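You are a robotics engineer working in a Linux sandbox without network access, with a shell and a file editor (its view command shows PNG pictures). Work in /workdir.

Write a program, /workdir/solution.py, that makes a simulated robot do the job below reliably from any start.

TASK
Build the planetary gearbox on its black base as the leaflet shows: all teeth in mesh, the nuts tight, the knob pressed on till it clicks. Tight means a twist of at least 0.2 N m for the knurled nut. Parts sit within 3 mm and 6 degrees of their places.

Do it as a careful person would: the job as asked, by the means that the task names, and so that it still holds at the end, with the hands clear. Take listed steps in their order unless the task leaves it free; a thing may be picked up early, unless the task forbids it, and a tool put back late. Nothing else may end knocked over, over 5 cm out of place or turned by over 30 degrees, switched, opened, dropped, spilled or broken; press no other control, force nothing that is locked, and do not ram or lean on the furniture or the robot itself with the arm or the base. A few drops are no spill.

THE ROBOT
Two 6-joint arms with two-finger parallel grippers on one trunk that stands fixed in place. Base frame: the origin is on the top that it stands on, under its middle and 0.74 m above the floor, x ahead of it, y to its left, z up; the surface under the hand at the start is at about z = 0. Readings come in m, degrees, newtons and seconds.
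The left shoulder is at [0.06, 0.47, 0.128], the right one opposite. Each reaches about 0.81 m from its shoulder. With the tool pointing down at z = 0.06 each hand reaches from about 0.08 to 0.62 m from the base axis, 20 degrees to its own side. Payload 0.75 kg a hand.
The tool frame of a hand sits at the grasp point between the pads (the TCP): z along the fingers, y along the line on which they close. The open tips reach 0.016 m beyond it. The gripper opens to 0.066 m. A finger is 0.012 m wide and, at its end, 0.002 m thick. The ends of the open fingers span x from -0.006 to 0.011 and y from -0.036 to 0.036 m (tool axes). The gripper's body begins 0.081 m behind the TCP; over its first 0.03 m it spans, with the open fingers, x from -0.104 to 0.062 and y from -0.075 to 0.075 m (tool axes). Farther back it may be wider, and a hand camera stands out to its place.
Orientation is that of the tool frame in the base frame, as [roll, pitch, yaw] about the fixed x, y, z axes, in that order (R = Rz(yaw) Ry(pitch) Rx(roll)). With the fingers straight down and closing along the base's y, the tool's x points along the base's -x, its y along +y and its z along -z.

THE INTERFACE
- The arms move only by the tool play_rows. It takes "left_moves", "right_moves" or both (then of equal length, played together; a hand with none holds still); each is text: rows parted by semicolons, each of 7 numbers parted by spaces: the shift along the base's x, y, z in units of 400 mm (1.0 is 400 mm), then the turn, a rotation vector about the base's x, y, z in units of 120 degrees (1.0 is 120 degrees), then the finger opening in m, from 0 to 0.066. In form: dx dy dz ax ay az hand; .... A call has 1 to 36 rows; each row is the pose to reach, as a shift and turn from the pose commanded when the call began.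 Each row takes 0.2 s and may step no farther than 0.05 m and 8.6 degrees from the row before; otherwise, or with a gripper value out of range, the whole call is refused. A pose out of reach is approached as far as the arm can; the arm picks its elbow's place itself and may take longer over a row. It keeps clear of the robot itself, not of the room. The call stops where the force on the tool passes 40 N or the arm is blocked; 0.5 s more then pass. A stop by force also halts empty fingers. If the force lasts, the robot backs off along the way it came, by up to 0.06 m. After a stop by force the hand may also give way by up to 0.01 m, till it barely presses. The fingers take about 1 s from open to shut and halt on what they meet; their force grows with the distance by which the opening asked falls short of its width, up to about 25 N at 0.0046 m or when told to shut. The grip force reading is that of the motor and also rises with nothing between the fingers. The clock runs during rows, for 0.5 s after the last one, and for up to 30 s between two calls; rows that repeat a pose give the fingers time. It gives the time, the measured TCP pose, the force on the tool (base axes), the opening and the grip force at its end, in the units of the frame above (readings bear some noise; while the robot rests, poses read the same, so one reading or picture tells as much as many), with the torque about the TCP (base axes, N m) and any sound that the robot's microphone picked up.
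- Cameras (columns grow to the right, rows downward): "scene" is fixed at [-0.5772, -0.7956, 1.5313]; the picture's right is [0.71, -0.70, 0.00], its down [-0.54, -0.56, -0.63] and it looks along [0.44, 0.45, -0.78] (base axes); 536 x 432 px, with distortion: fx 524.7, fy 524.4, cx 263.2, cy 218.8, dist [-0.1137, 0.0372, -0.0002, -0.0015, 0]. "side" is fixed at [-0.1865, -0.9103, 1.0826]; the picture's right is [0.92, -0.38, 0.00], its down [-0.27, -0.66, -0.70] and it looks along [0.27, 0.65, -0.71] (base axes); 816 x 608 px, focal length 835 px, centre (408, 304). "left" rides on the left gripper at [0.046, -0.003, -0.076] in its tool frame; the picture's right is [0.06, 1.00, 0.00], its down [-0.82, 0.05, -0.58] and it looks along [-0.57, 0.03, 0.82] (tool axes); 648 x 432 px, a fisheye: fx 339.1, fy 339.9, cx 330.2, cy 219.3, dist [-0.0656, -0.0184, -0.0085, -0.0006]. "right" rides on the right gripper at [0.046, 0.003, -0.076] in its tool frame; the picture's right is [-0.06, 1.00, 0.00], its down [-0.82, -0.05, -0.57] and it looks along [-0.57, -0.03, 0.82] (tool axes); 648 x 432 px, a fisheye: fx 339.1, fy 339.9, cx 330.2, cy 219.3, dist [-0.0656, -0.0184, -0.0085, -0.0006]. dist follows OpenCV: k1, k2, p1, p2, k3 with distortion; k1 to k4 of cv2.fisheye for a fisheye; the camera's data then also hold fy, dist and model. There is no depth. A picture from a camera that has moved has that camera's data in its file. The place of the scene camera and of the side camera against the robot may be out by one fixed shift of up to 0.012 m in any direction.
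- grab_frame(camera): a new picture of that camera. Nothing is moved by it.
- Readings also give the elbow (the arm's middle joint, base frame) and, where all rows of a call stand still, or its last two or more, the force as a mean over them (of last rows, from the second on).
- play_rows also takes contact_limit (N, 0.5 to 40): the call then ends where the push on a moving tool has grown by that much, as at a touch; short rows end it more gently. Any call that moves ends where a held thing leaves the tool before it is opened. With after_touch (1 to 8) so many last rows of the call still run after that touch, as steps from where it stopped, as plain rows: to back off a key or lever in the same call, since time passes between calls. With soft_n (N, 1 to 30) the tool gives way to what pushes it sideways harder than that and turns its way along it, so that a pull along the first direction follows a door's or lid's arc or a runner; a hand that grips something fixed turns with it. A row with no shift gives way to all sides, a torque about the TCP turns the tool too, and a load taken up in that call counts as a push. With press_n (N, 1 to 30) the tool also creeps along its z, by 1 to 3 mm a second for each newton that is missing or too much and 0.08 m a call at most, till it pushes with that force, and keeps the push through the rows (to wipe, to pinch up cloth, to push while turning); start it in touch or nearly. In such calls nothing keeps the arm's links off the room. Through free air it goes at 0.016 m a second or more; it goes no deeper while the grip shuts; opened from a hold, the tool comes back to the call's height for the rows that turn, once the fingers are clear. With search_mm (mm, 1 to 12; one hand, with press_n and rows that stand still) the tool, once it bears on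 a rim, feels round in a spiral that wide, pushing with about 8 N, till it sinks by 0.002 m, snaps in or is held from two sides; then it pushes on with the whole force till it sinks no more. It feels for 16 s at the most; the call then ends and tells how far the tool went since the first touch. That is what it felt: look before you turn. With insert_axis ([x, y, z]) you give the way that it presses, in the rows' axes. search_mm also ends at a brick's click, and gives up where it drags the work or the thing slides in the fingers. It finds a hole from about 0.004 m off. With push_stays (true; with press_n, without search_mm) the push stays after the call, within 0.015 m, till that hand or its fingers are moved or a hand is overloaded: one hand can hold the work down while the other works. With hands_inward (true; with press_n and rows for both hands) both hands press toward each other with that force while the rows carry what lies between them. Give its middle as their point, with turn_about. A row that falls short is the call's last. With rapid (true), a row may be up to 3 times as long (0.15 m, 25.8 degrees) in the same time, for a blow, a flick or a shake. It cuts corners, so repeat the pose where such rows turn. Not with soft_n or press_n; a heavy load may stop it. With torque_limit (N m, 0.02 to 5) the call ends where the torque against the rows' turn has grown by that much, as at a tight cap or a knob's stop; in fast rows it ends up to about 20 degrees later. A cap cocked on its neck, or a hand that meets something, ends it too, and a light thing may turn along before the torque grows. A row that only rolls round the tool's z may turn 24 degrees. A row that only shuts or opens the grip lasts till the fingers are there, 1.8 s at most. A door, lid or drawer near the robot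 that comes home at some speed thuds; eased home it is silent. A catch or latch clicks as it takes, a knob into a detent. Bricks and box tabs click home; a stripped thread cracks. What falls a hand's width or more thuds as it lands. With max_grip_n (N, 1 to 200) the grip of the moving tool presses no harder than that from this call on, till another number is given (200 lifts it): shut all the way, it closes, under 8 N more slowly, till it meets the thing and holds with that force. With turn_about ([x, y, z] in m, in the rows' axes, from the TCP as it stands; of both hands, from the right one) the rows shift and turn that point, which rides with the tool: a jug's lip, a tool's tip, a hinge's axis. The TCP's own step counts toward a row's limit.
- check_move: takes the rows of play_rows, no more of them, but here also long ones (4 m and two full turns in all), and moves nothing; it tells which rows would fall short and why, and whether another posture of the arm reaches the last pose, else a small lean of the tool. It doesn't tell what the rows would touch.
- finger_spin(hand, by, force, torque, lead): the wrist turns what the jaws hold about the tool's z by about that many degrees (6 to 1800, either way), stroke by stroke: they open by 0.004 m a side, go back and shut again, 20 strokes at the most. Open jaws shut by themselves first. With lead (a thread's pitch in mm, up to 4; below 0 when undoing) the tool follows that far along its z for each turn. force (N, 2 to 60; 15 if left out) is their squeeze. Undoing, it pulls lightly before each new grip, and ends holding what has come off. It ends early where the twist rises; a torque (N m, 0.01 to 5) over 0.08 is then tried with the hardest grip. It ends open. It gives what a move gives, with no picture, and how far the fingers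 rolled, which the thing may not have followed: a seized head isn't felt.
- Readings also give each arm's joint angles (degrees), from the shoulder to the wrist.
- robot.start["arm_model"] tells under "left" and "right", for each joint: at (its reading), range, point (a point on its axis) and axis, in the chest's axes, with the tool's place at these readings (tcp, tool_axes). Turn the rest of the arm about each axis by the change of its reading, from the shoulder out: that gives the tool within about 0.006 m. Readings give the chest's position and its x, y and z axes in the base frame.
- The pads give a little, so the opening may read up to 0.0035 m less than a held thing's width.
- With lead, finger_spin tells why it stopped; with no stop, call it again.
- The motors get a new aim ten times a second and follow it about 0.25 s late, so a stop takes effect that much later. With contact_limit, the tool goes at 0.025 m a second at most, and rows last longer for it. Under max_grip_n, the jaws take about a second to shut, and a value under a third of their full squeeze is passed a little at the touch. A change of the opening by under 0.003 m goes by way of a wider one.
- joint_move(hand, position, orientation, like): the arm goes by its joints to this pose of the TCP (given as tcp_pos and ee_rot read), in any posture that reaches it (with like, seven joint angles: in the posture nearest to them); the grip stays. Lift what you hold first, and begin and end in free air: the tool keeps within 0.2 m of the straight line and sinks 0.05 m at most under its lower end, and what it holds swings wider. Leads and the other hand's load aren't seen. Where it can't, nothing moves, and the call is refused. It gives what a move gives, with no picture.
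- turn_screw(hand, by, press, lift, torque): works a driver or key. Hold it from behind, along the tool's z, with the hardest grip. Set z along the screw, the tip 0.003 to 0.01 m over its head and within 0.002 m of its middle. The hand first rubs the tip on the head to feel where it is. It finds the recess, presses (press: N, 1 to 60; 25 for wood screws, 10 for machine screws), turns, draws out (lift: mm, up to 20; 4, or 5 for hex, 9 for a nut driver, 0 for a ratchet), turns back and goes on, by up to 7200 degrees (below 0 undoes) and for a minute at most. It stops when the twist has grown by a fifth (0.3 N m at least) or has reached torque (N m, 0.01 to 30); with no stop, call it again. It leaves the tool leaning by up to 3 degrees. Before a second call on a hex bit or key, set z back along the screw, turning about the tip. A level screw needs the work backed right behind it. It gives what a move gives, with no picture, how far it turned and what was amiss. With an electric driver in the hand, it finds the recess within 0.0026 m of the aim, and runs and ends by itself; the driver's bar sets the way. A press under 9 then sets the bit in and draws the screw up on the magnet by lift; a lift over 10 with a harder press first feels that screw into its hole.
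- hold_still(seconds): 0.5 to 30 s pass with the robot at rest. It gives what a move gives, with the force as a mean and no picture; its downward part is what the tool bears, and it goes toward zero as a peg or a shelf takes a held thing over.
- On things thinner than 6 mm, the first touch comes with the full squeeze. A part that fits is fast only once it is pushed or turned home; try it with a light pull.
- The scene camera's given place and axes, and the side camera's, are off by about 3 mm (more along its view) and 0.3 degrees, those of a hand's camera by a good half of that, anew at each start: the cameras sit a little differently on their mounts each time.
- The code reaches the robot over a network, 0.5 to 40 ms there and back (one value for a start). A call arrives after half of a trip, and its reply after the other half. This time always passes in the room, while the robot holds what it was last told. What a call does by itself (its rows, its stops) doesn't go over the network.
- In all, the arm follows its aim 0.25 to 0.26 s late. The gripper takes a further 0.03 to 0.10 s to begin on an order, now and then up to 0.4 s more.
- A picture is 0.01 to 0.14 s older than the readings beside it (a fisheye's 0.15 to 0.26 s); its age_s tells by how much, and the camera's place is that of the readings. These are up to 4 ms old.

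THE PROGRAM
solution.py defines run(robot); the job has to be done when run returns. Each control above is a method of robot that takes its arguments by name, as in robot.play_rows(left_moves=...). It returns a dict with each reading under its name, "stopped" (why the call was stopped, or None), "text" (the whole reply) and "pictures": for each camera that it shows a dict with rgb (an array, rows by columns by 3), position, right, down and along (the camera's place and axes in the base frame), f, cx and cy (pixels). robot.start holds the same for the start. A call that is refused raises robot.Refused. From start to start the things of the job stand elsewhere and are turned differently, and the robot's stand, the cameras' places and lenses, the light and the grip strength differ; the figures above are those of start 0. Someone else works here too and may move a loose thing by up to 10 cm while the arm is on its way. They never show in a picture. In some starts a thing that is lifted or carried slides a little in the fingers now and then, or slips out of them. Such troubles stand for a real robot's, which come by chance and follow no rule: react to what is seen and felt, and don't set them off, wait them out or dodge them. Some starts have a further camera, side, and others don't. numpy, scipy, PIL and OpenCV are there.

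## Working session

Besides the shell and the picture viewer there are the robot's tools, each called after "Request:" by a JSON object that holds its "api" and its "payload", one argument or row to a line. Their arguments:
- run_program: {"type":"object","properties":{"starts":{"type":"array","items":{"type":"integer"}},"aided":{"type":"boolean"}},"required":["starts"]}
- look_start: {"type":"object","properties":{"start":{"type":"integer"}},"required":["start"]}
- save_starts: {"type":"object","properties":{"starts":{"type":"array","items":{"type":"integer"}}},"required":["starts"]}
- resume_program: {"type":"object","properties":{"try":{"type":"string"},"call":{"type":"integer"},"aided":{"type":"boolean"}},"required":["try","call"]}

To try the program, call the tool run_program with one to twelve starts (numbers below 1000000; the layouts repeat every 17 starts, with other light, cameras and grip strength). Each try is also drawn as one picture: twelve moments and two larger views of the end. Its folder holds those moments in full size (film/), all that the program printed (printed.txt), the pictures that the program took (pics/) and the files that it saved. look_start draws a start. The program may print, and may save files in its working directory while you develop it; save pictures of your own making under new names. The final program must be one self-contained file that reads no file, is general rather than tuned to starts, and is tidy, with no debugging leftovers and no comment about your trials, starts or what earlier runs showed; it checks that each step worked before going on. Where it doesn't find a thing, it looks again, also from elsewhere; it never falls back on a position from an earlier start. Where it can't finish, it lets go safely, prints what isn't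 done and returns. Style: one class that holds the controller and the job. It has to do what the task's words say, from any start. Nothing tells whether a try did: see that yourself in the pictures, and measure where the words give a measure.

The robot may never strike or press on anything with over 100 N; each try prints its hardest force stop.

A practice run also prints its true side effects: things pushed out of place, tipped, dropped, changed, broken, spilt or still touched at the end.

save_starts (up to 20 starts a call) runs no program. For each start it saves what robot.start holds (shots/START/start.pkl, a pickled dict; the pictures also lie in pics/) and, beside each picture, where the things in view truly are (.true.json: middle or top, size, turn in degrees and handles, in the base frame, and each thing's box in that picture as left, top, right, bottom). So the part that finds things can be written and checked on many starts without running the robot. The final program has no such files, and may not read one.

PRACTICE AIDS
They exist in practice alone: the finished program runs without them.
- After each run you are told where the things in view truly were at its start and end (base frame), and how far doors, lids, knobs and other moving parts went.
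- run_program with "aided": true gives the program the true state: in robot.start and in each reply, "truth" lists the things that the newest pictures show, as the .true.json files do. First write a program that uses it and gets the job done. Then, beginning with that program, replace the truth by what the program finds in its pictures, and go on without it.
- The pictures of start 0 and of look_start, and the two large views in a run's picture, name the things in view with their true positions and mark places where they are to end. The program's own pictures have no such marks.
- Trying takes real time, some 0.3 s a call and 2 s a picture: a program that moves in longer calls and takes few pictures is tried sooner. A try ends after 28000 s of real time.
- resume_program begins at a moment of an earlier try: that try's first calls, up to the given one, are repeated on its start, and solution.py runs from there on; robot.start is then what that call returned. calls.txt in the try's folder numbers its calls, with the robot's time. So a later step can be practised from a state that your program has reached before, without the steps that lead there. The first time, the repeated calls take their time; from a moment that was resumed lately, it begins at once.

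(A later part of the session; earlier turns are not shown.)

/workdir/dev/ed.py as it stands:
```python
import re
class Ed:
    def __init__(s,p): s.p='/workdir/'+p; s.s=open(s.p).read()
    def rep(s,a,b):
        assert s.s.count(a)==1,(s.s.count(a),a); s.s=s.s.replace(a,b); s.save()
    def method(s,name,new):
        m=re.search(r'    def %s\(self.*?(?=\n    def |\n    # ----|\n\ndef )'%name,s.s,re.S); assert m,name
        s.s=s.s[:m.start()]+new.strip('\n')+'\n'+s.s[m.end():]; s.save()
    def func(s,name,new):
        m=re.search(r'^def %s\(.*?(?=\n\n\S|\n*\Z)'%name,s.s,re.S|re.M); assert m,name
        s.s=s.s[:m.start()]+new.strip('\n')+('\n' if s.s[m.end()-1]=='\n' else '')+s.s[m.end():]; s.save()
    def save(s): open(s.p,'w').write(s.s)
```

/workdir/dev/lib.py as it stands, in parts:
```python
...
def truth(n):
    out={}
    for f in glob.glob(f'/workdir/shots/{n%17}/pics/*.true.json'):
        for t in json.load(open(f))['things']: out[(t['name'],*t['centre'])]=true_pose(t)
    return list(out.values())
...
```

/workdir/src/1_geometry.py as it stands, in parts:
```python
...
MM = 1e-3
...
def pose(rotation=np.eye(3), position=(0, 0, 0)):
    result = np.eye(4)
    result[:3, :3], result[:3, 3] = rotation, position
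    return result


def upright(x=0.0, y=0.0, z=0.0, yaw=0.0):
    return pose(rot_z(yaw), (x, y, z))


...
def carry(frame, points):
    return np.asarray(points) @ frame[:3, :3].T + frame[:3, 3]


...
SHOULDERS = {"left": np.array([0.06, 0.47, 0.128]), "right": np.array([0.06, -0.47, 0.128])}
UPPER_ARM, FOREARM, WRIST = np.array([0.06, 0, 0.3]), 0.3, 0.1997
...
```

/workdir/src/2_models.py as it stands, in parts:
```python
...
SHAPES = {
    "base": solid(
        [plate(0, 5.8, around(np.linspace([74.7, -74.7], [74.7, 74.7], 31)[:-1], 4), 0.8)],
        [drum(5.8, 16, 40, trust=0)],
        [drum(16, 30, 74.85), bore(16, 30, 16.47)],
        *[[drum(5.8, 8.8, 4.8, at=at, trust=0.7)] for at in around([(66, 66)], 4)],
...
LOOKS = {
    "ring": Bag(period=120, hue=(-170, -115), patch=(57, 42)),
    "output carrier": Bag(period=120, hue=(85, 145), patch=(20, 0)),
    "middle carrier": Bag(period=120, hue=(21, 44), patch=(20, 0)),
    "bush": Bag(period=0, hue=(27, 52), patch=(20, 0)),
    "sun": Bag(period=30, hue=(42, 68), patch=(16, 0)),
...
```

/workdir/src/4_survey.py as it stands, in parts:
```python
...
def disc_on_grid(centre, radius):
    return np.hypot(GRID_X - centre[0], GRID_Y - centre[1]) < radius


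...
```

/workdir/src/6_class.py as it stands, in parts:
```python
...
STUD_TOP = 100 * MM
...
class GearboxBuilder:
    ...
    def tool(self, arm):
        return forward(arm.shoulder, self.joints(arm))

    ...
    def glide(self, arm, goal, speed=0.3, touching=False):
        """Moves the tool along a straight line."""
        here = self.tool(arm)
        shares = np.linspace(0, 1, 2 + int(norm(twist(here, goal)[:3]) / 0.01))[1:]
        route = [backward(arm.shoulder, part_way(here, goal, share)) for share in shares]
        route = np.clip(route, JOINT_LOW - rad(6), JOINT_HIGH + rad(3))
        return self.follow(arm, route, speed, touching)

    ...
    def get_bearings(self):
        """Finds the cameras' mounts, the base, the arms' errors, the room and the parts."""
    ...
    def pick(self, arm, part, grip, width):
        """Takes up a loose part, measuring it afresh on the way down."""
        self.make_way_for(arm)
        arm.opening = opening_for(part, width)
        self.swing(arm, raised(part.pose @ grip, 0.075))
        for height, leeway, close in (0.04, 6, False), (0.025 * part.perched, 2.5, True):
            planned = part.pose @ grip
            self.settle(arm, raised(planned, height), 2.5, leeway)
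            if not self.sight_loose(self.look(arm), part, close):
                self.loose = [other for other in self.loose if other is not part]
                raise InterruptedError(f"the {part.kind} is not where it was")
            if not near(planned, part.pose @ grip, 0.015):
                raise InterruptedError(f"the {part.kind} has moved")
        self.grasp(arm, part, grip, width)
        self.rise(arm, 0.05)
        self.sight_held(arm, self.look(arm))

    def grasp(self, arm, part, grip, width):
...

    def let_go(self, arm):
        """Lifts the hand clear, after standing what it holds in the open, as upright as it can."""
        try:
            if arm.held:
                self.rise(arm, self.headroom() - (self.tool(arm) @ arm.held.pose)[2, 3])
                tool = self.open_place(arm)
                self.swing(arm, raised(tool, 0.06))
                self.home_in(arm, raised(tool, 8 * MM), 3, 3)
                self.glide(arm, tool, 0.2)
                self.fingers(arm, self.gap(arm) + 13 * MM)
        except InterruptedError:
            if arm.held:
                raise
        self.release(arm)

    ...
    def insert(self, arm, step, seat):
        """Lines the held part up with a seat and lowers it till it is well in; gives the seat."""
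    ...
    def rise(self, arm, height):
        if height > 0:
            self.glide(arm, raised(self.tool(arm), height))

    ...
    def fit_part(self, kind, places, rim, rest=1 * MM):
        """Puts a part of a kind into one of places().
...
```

View /tmp/m.png

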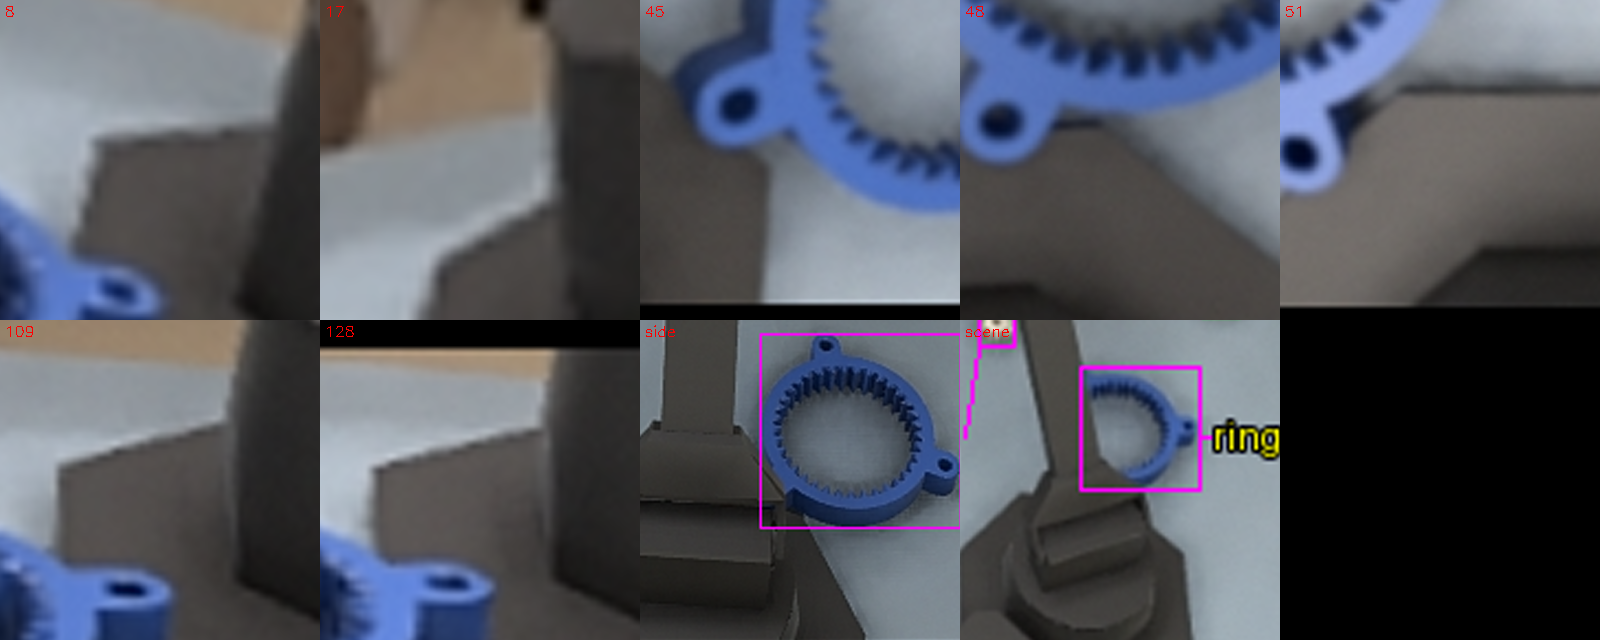

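```bash
cd /workdir/dev && python -c "
exec(open('lib.py').read())
for n in range(17):
    for k,T in truth(n):
        if k in LOOKS:
            d=min(norm(carry(T,SHAPES[k].point)[:,:2]-s[:2],axis=1).min() for s in SHOULDERS.values())
            if d<.135: print(n,k,round(d*1e3),T[:2,3])
"; sed -n 86,115p ../src/4_survey.py; cat ../build.sh; sed -n 1,22p ../src/1_geometry.py;  sed -n 108,126p ../src/1_geometry.py
```

```text
0 ring 134 [0.22 0.37]
0 ring 101 [ 0.21 -0.39]
3 middle carrier 123 [ 0.08 -0.31]
6 planet 129 [0.16 0.36]
8 planet 134 [ 0.08 -0.32]
10 planet 121 [0.08 0.33]
10 ring 121 [ 0.24 -0.5 ]
11 planet 131 [ 0.02 -0.33]
11 ring 135 [ 0.25 -0.47]
13 ring 122 [0.22 0.39]
13 sun 109 [ 0.18 -0.45]
14 planet 126 [0.16 0.37]

    first = forward(SHOULDERS[sightings[0][0]], sightings[0][1]) @ sightings[0][2]
    guess = np.r_[first[:2, 3], yaw_of(first), np.zeros(18)]
    return unpack(least_squares(misfit, guess, loss="soft_l1", f_scale=2).x)


def measure_room(top, base):
    """The table's open area and the heights of what stands round it, from a map of all of it."""
    bare = cv2.morphologyEx((top.seen & (top.warm < 0.08)).astype("u1"), cv2.MORPH_OPEN,
                            np.ones((7, 7)))
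    _, labels, sizes, _ = cv2.connectedComponentsWithStats(bare)
    bare = labels == 1 + sizes[1:, cv2.CC_STAT_AREA].argmax()
    rows = bare.sum(1) * CELL > 0.1
    ys = GRID_Y[rows, 0]
    far, near = np.where(bare, GRID_X, -9)[rows].max(1), np.where(bare, GRID_X, 9)[rows].min(1)
    foot, wall = np.percentile(far, [20, 70])
    sides = ys[median_filter(far, 61) < (foot + wall) / 2 + CELL][[0, -1]]
    leaflet = (GRID_X > foot) & (GRID_Y > sides[0]) & (GRID_Y < sides[1])
    free = (GRID_X > np.percentile(near, 30)) & (GRID_X < wall - 0.04) & ~leaflet
    free &= (GRID_Y > ys[0] + 0.04) & (GRID_Y < ys[-1] - 0.04)
    free &= (abs(carry(inverse(base), GRID)[..., :2]).max(2) > 0.078) & ~disc_on_grid((0, 0), 0.056)
    heights = np.where(leaflet, np.minimum(1.8 * (GRID_X - foot), 0.27), -1).astype("f4")
    heights[disc_on_grid((0, 0), 0.05)] = 0.09
    heights[(GRID_X > wall) | ((GRID_X < 0.015) & (abs(GRID_Y) < 0.035))] = 2
    for shoulder in SHOULDERS.values():
        free &= np.hypot(np.maximum(GRID_X - shoulder[0], 0), GRID_Y - shoulder[1]) > 0.112
        heights[disc_on_grid(shoulder, 0.108)] = 0.02
        heights[disc_on_grid(shoulder, 0.065)] = 0.2
    return Bag(free=free, heights=heights)

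#!/bin/bash
# ./build.sh [dev [extra.py]]
cd /workdir; cat src/[0-9]_*.py > solution.py
if [ "$1" = dev ]; then cat dev/hooks.py $2 >> solution.py; fi
python -c "import ast;ast.parse(open('/workdir/solution.py').read())"; date
"""Builds the two-stage planetary gearbox with two arms and their hand cameras.

Parts are found by colour and measured by fitting edge models to the pictures. The arms'
readings are corrected against the gearbox base, and each part is aimed at its seat from a
picture that shows both. Lengths are in metres, but the part drawings are in millimetres.
"""
from itertools import product
from types import SimpleNamespace as Bag

import cv2
import numpy as np
from numpy import degrees as deg, pi, radians as rad
from numpy.linalg import norm
from scipy.ndimage import median_filter
from scipy.optimize import least_squares
from scipy.spatial.transform import Rotation

MM = 1e-3


# ---------------------------------------------------------------- poses

# ---------------------------------------------------------------- the robot's build

SHOULDERS = {"left": np.array([0.06, 0.47, 0.128]), "right": np.array([0.06, -0.47, 0.128])}
UPPER_ARM, FOREARM, WRIST = np.array([0.06, 0, 0.3]), 0.3, 0.1997
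JOINT_LOW, JOINT_HIGH = rad([-170, -70, 24, -100, 14, -165]), rad([170, 66, 170, 100, 120, 165])
STICTION = rad([0.10, 0.95, 0.22, 0.12, 0.14, 0.12])  # how far each joint trails its aim
OPEN = 0.066
TIP = np.array([3.7, 0, 15.3]) * MM  # middle of the fingertips in the tool frame
NUT_TIP = np.array([2.4, 0, 15.3]) * MM  # a nut is turned nearer the axis that the hand rolls about
PINCH = TIP - [0, 0, 4 * MM]  # where a part pivots between the fingers
SIGHT = rot_y(rad(-26))  # its z is the hand camera's line of sight to that point
FINGER_EDGES = np.array([[(18.43, 24.2, -35), (8.58, 1.73, 15.29)],
                         [(-1.11, 0, 15.37), (-24.96, 6.62, -50)],
                         [(8.58, 0, 15.3), (-1.11, 0, 15.37)]]) * MM
FINGER_OUTLINE = np.array([(8.58, 0, 15.3), (8.58, 1.73, 15.29), (18.43, 24.2, -35),
                           (28.5, 25, -46.7), (29, 60, -47), (0, 60, -80), (-29.4, 7.8, -62),
                           (-1.11, 0, 15.37)]) * MM
```

```bash
cd /workdir && cat > /tmp/e3.py <<'E'
import sys; sys.path.insert(0,'dev')
from ed import Ed
e=Ed('src/6_class.py')
e.rep('''        self.grasp(arm, part, grip, width)
        self.rise(arm, 0.05)
''','''        self.grasp(arm, part, grip, width)
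        self.draw_clear(arm)
        self.rise(arm, 0.05)
''')
e.rep('''    def let_go(self, arm):''','''    def draw_clear(self, arm):
        """Slides the held part away from the arm's mounting plate, where it might catch."""
        outline = carry(self.tool(arm) @ arm.held.pose, SHAPES[arm.held.kind].point)
        away = min((outline - arm.shoulder)[:, :2], key=norm)
        if norm(away) < PLATE_RADIUS + 2 * MM:
            self.glide(arm, pose(position=np.r_[0.014 * away / norm(away), MM]) @ self.tool(arm), 0.2)

    def let_go(self, arm):''')
e=Ed('src/4_survey.py')
e.rep('disc_on_grid(shoulder, 0.108)','disc_on_grid(shoulder, PLATE_RADIUS)')
e=Ed('src/1_geometry.py')
e.rep('UPPER_ARM, FOREARM, WRIST =','PLATE_RADIUS = 0.108  # of the mounting plate under each shoulder\nUPPER_ARM, FOREARM, WRIST =')
E
python /tmp/e3.py; cat > /tmp/x_ring.py <<'E'
def _main(d):
    d.get_bearings()
    d.loose=[p for p in d.loose if p.kind!='ring' or p.pose[1,3]<0]
    d.fit_part("ring", lambda: [upright(z=.03)], STUD_TOP)
E
./build.sh dev /tmp/x_ring.py
```

```text
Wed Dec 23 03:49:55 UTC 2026
```

Request:
{"api": "run_program", "payload": {
  "starts": [102,34],
  "aided": true
}}

```text
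start 102: the program ran to its end; ended at 115 s after 90 calls; force stops 0; side effects: none; picture: runs/028_start102/film.png
truly, at the start (base frame, m): bronze bush middle [0.1, -0.136, 0.008], turned -148.0 degrees; output carrier middle [-0.082, 0.175, 0.017], turned 107.0 degrees; middle carrier middle [0.34, -0.013, 0.019], turned 155.0 degrees; planet gear middle [0.092, 0.154, 0.008], turned 130.0 degrees; planet gear middle [0.145, 0.258, 0.008], turned -30.0 degrees; planet gear middle [0.297, 0.131, 0.008], turned 176.0 degrees; planet gear middle [0.063, -0.074, 0.008], turned -2.0 degrees; planet gear middle [-0.015, -0.116, 0.008], turned -28.0 degrees; planet gear middle [0.22, -0.229, 0.008], turned 107.0 degrees; ring gear middle [0.221, 0.378, 0.012], turned -1.0 degrees; ring gear middle [0.215, -0.38, 0.012], turned -15.0 degrees; sun gear middle [0.404, -0.361, 0.026], turned 142.0 degrees; gearbox cover middle [0.295, 0.231, 0.009], turned -1.0 degrees; knurled nut middle [0.238, -0.171, 0.008], turned 25.0 degrees; knurled nut middle [0.225, 0.083, 0.008], turned 148.0 degrees; knurled nut middle [0.157, -0.159, 0.008], turned 2.0 degrees
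truly, at the end (base frame, m): bronze bush middle [0.1, -0.136, 0.008], turned -148.0 degrees; output carrier middle [-0.082, 0.175, 0.017], turned 107.0 degrees; middle carrier middle [0.34, -0.013, 0.019], turned 155.0 degrees; planet gear middle [0.092, 0.154, 0.008], turned 130.0 degrees; planet gear middle [0.145, 0.258, 0.008], turned -30.0 degrees; planet gear middle [0.297, 0.131, 0.008], turned 176.0 degrees; planet gear middle [0.063, -0.074, 0.008], turned -2.0 degrees; planet gear middle [-0.015, -0.116, 0.008], turned -28.0 degrees; planet gear middle [0.22, -0.229, 0.008], turned 107.0 degrees; ring gear middle [0.221, 0.378, 0.012], turned -1.0 degrees; ring gear middle [0.193, -0.042, 0.042], turned 30.0 degrees; sun gear middle [0.404, -0.361, 0.026], turned 142.0 degrees; gearbox cover middle [0.295, 0.231, 0.009], turned -1.0 degrees; knurled nut middle [0.238, -0.171, 0.008], turned 25.0 degrees; knurled nut middle [0.225, 0.083, 0.008], turned 148.0 degrees; knurled nut middle [0.157, -0.159, 0.008], turned 2.0 degrees
built 1 real 92 cpu 20

start 34: the program ran to its end; ended at 113 s after 90 calls; force stops 0; side effects: none; picture: runs/028_start34/film.png
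truly, at the start (base frame, m): bronze bush middle [0.1, -0.136, 0.008], turned -148.0 degrees; output carrier middle [-0.082, 0.175, 0.017], turned 107.0 degrees; middle carrier middle [0.34, -0.013, 0.019], turned 155.0 degrees; planet gear middle [0.092, 0.154, 0.008], turned 130.0 degrees; planet gear middle [0.145, 0.258, 0.008], turned -30.0 degrees; planet gear middle [0.297, 0.131, 0.008], turned 175.0 degrees; planet gear middle [0.063, -0.074, 0.008], turned -2.0 degrees; planet gear middle [-0.015, -0.116, 0.008], turned -28.0 degrees; planet gear middle [0.22, -0.23, 0.008], turned 107.0 degrees; ring gear middle [0.221, 0.378, 0.012], turned -1.0 degrees; ring gear middle [0.215, -0.38, 0.012], turned -15.0 degrees; sun gear middle [0.404, -0.361, 0.026], turned 142.0 degrees; gearbox cover middle [0.295, 0.231, 0.009], turned -1.0 degrees; knurled nut middle [0.238, -0.171, 0.008], turned 25.0 degrees; knurled nut middle [0.225, 0.083, 0.008], turned 148.0 degrees; knurled nut middle [0.157, -0.159, 0.008], turned 2.0 degrees
truly, at the end (base frame, m): bronze bush middle [0.1, -0.136, 0.008], turned -148.0 degrees; output carrier middle [-0.082, 0.175, 0.017], turned 107.0 degrees; middle carrier middle [0.34, -0.013, 0.019], turned 155.0 degrees; planet gear middle [0.092, 0.154, 0.008], turned 130.0 degrees; planet gear middle [0.145, 0.258, 0.008], turned -30.0 degrees; planet gear middle [0.297, 0.131, 0.008], turned 175.0 degrees; planet gear middle [0.063, -0.074, 0.008], turned -2.0 degrees; planet gear middle [-0.015, -0.116, 0.008], turned -28.0 degrees; planet gear middle [0.22, -0.23, 0.008], turned 107.0 degrees; ring gear middle [0.221, 0.378, 0.012], turned -1.0 degrees; ring gear middle [0.193, -0.042, 0.042], turned 30.0 degrees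; sun gear middle [0.404, -0.361, 0.026], turned 142.0 degrees; gearbox cover middle [0.295, 0.231, 0.009], turned -1.0 degrees; knurled nut middle [0.238, -0.171, 0.008], turned 25.0 degrees; knurled nut middle [0.225, 0.083, 0.008], turned 148.0 degrees; knurled nut middle [0.157, -0.159, 0.008], turned 2.0 degrees
built 1 real 92 cpu 19
```

```bash
cd /workdir && for s in 102 34; do grep -v "^ *\. " runs/028_start$s/dev.txt | cut -c1-150; done
```

```text
 get_bearings t=0 c=0
 =get_bearings[57] ('[202.0 -53.1 0.0]r[0.0 0.0 -0.8]', ['[-0.0 -0.0 -0.0 0.6 -2.3 1.6]', '[0.0 0.0 0.0 -2.1 0.2 -0.9]'], 'bu co kn mi nu nu nu ou pl 
 fit_part t=66 c=57 ring
  =plan right cost 1 from [212.0 -393.6] lean 0 q [ 42 -23 154   0  48  -6] tilt0 True
  pick t=66 c=57 right ring
   =sight_loose #1 q0.55/1099 [-1.0 0.7 0.3]r[0.0 -0.0 -0.0] z0.1 tilt0
   =sight_loose #2 q0.54/1107 [-0.4 0.3 0.3]r[0.0 0.0 0.1] z0.4 tilt0
   =settle[1] [0.2 0.6 -0.1]r[0.2 -0.3 0.0]
   =fingers[1] 3.3 -> 12.4 23.0N [0.4 0.0 0.4]
   =sight_held #3 q0.48/824 [0.3 0.4 0.3]r[-0.1 -8.4 -3.8] gap 12.3
  =carry_over[1] [ 78  21  79  -2  88 -12]
  insert t=93 c=71 right ring
   =sight_held #4 q0.54/934 [0.2 -0.0 -0.3]r[0.4 0.2 0.4] gap 12.2
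   =sight_stack #4 q0.60/532 [-0.7 0.2 1.9]r[0.3 -0.2 0.1] part [2.5 -0.2 105.4] tilt 1.2
   lower t=94 c=73 right
   =sight_held #5 q0.52/900 [0.2 0.2 -0.5]r[0.1 -0.0 0.0] gap 12.2
   =sight_stack #5 q0.61/528 [-0.6 0.0 0.2]r[0.1 0.4 0.2] part [-0.1 -0.3 31.0] tilt 0.6
  =insert[14] True
  inspect t=114 c=88 right ring
   =sight_stack #6 q0.56/1849 [0.6 0.1 0.4]r[-0.1 -0.2 -0.2]
   =sight_seated[2] #6 q0.60/1080 [-0.2 0.1 0.7]r[-0.1 0.5 -0.1]
  =inspect[2] #6 q0.60/1080 [-0.2 0.1 0.7]r[-0.1 0.5 -0.1]
 get_bearings t=0 c=0
 =get_bearings[57] ('[202.0 -53.2 0.0]r[0.0 0.0 -0.7]', ['[-0.0 0.0 -0.0 0.5 -2.4 1.7]', '[0.0 0.1 0.0 -2.1 0.1 -1.0]'], 'bu co kn mi nu nu nu ou pl p
 fit_part t=65 c=57 ring
  =plan right cost 1 from [210.8 -393.0] lean 0 q [ 43 -23 154   0  48  -6] tilt0 True
  pick t=65 c=57 right ring
   =sight_loose #1 q0.55/1032 [0.5 -0.1 0.1]r[0.0 0.0 -0.1] z-0.4 tilt0
   =sight_loose #2 q0.57/1129 [-0.1 -0.0 0.5]r[0.0 0.0 0.1] z0.1 tilt0
   =settle[2] [-0.5 0.5 -0.9]r[-0.2 -0.3 -0.1]
   =fingers[1] 3.3 -> 12.7 17.6N [0.0 -0.0 -0.1]
   =sight_held #3 q0.64/978 [0.2 0.3 -0.9]r[0.3 -17.0 -3.3] gap 12.4
  =carry_over[1] [ 78  27  70  -3  99 -12]
  insert t=92 c=72 right ring
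   =sight_held #4 q0.62/947 [0.0 0.1 0.0]r[-0.0 0.1 -0.0] gap 12.4
   =sight_stack #4 q0.61/508 [-0.3 0.4 1.3]r[0.2 -0.2 0.1] part [2.1 -0.9 104.1] tilt 1.6
   lower t=93 c=74 right
   =sight_held #5 q0.62/948 [0.1 0.2 -0.6]r[-0.0 -0.2 -0.3] gap 12.4
   =sight_stack #5 q0.60/503 [-0.5 -0.0 0.3]r[0.3 0.5 0.2] part [0.1 0.2 31.7] tilt 0.4
  =insert[13] True
  inspect t=112 c=88 right ring
   =sight_stack #6 q0.55/1725 [0.8 0.1 0.2]r[-0.3 -0.2 -0.1]
   =sight_seated[2] #6 q0.59/981 [-0.1 0.1 1.0]r[-0.1 0.3 -0.0]
  =inspect[2] #6 q0.59/981 [-0.1 0.1 1.0]r[-0.1 0.3 -0.0]
```

```bash
cd /workdir && sed -i 's/np.r_\[0.014 \* away/np.r_[0.025 * away/' src/6_class.py && ./build.sh dev /tmp/x_ring.py
```

```text
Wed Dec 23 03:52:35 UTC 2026
```

Request:
{"api": "run_program", "payload": {
  "starts": [34],
  "aided": true
}}

```text
start 34: the program ran to its end; ended at 118 s after 93 calls; force stops 0; side effects: none; picture: runs/029_start34/film.png
truly, at the start (base frame, m): bronze bush middle [0.1, -0.136, 0.008], turned -148.0 degrees; output carrier middle [-0.082, 0.175, 0.017], turned 107.0 degrees; middle carrier middle [0.34, -0.013, 0.019], turned 155.0 degrees; planet gear middle [0.092, 0.154, 0.008], turned 130.0 degrees; planet gear middle [0.145, 0.258, 0.008], turned -30.0 degrees; planet gear middle [0.297, 0.131, 0.008], turned 175.0 degrees; planet gear middle [0.063, -0.074, 0.008], turned -2.0 degrees; planet gear middle [-0.015, -0.116, 0.008], turned -28.0 degrees; planet gear middle [0.22, -0.23, 0.008], turned 107.0 degrees; ring gear middle [0.221, 0.378, 0.012], turned -1.0 degrees; ring gear middle [0.215, -0.38, 0.012], turned -15.0 degrees; sun gear middle [0.404, -0.361, 0.026], turned 142.0 degrees; gearbox cover middle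 [0.295, 0.231, 0.009], turned -1.0 degrees; knurled nut middle [0.238, -0.171, 0.008], turned 25.0 degrees; knurled nut middle [0.225, 0.083, 0.008], turned 148.0 degrees; knurled nut middle [0.157, -0.159, 0.008], turned 2.0 degrees
truly, at the end (base frame, m): bronze bush middle [0.1, -0.136, 0.008], turned -148.0 degrees; output carrier middle [-0.082, 0.175, 0.017], turned 107.0 degrees; middle carrier middle [0.34, -0.013, 0.019], turned 155.0 degrees; planet gear middle [0.092, 0.154, 0.008], turned 130.0 degrees; planet gear middle [0.145, 0.258, 0.008], turned -30.0 degrees; planet gear middle [0.297, 0.131, 0.008], turned 175.0 degrees; planet gear middle [0.063, -0.074, 0.008], turned -2.0 degrees; planet gear middle [-0.015, -0.116, 0.008], turned -28.0 degrees; planet gear middle [0.22, -0.23, 0.008], turned 107.0 degrees; ring gear middle [0.221, 0.378, 0.012], turned -1.0 degrees; ring gear middle [0.193, -0.042, 0.042], turned 30.0 degrees; sun gear middle [0.404, -0.361, 0.026], turned 142.0 degrees; gearbox cover middle [0.295, 0.231, 0.009], turned -1.0 degrees; knurled nut middle [0.238, -0.171, 0.008], turned 25.0 degrees; knurled nut middle [0.225, 0.083, 0.008], turned 148.0 degrees; knurled nut middle [0.157, -0.159, 0.008], turned 2.0 degrees
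built 1 real 92 cpu 20
```

```bash
cd /workdir && for s in 34; do grep -v "^ *\. " runs/029_start$s/dev.txt | cut -c1-150 | head -12; done
```

```text
 get_bearings t=0 c=0
 =get_bearings[57] ('[202.4 -53.1 0.0]r[0.0 0.0 -0.8]', ['[0.0 -0.0 -0.0 0.6 -2.3 1.7]', '[0.0 0.0 0.0 -2.1 0.1 -0.9]'], 'bu co kn mi nu nu nu ou pl p
 fit_part t=66 c=57 ring
  =plan right cost 1 from [210.9 -393.3] lean 0 q [ 43 -23 154   0  48  -6] tilt0 True
  pick t=66 c=57 right ring
   =sight_loose #1 q0.55/1006 [0.4 0.6 0.3]r[0.0 0.0 -0.0] z-0.3 tilt0
   =sight_loose #2 q0.57/1165 [-0.2 -0.0 0.3]r[0.0 0.0 0.0] z-0.0 tilt0
   =settle[3] [-0.4 -0.3 0.3]r[0.1 -0.0 -0.0]
   =fingers[1] 3.3 -> 12.5 17.8N [0.6 0.7 0.7]
   =sight_held #3 q0.61/1024 [1.5 0.2 3.2]r[-1.1 2.0 -3.5] gap 12.2
  =carry_over[1] [ 77  13  88   0  76 -13]
  insert t=96 c=74 right ring
```

```bash
cd /workdir && cp -r src src_bak30 && ./build.sh && python -m pyflakes solution.py; awk 'length>105' solution.py | head; wc -l solution.py
```

```text
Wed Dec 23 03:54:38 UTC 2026
            agreed = [sorted((refine(each, alone(kind), fit.pose, FREE_SPREAD, others) for each in views),
            options.append(Bag(arm=arm, grip=FACE_GRIP, width=16, direct=False, suits="perched", cost=60))
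1851 solution.py
python3.13: No module named pyflakes
```

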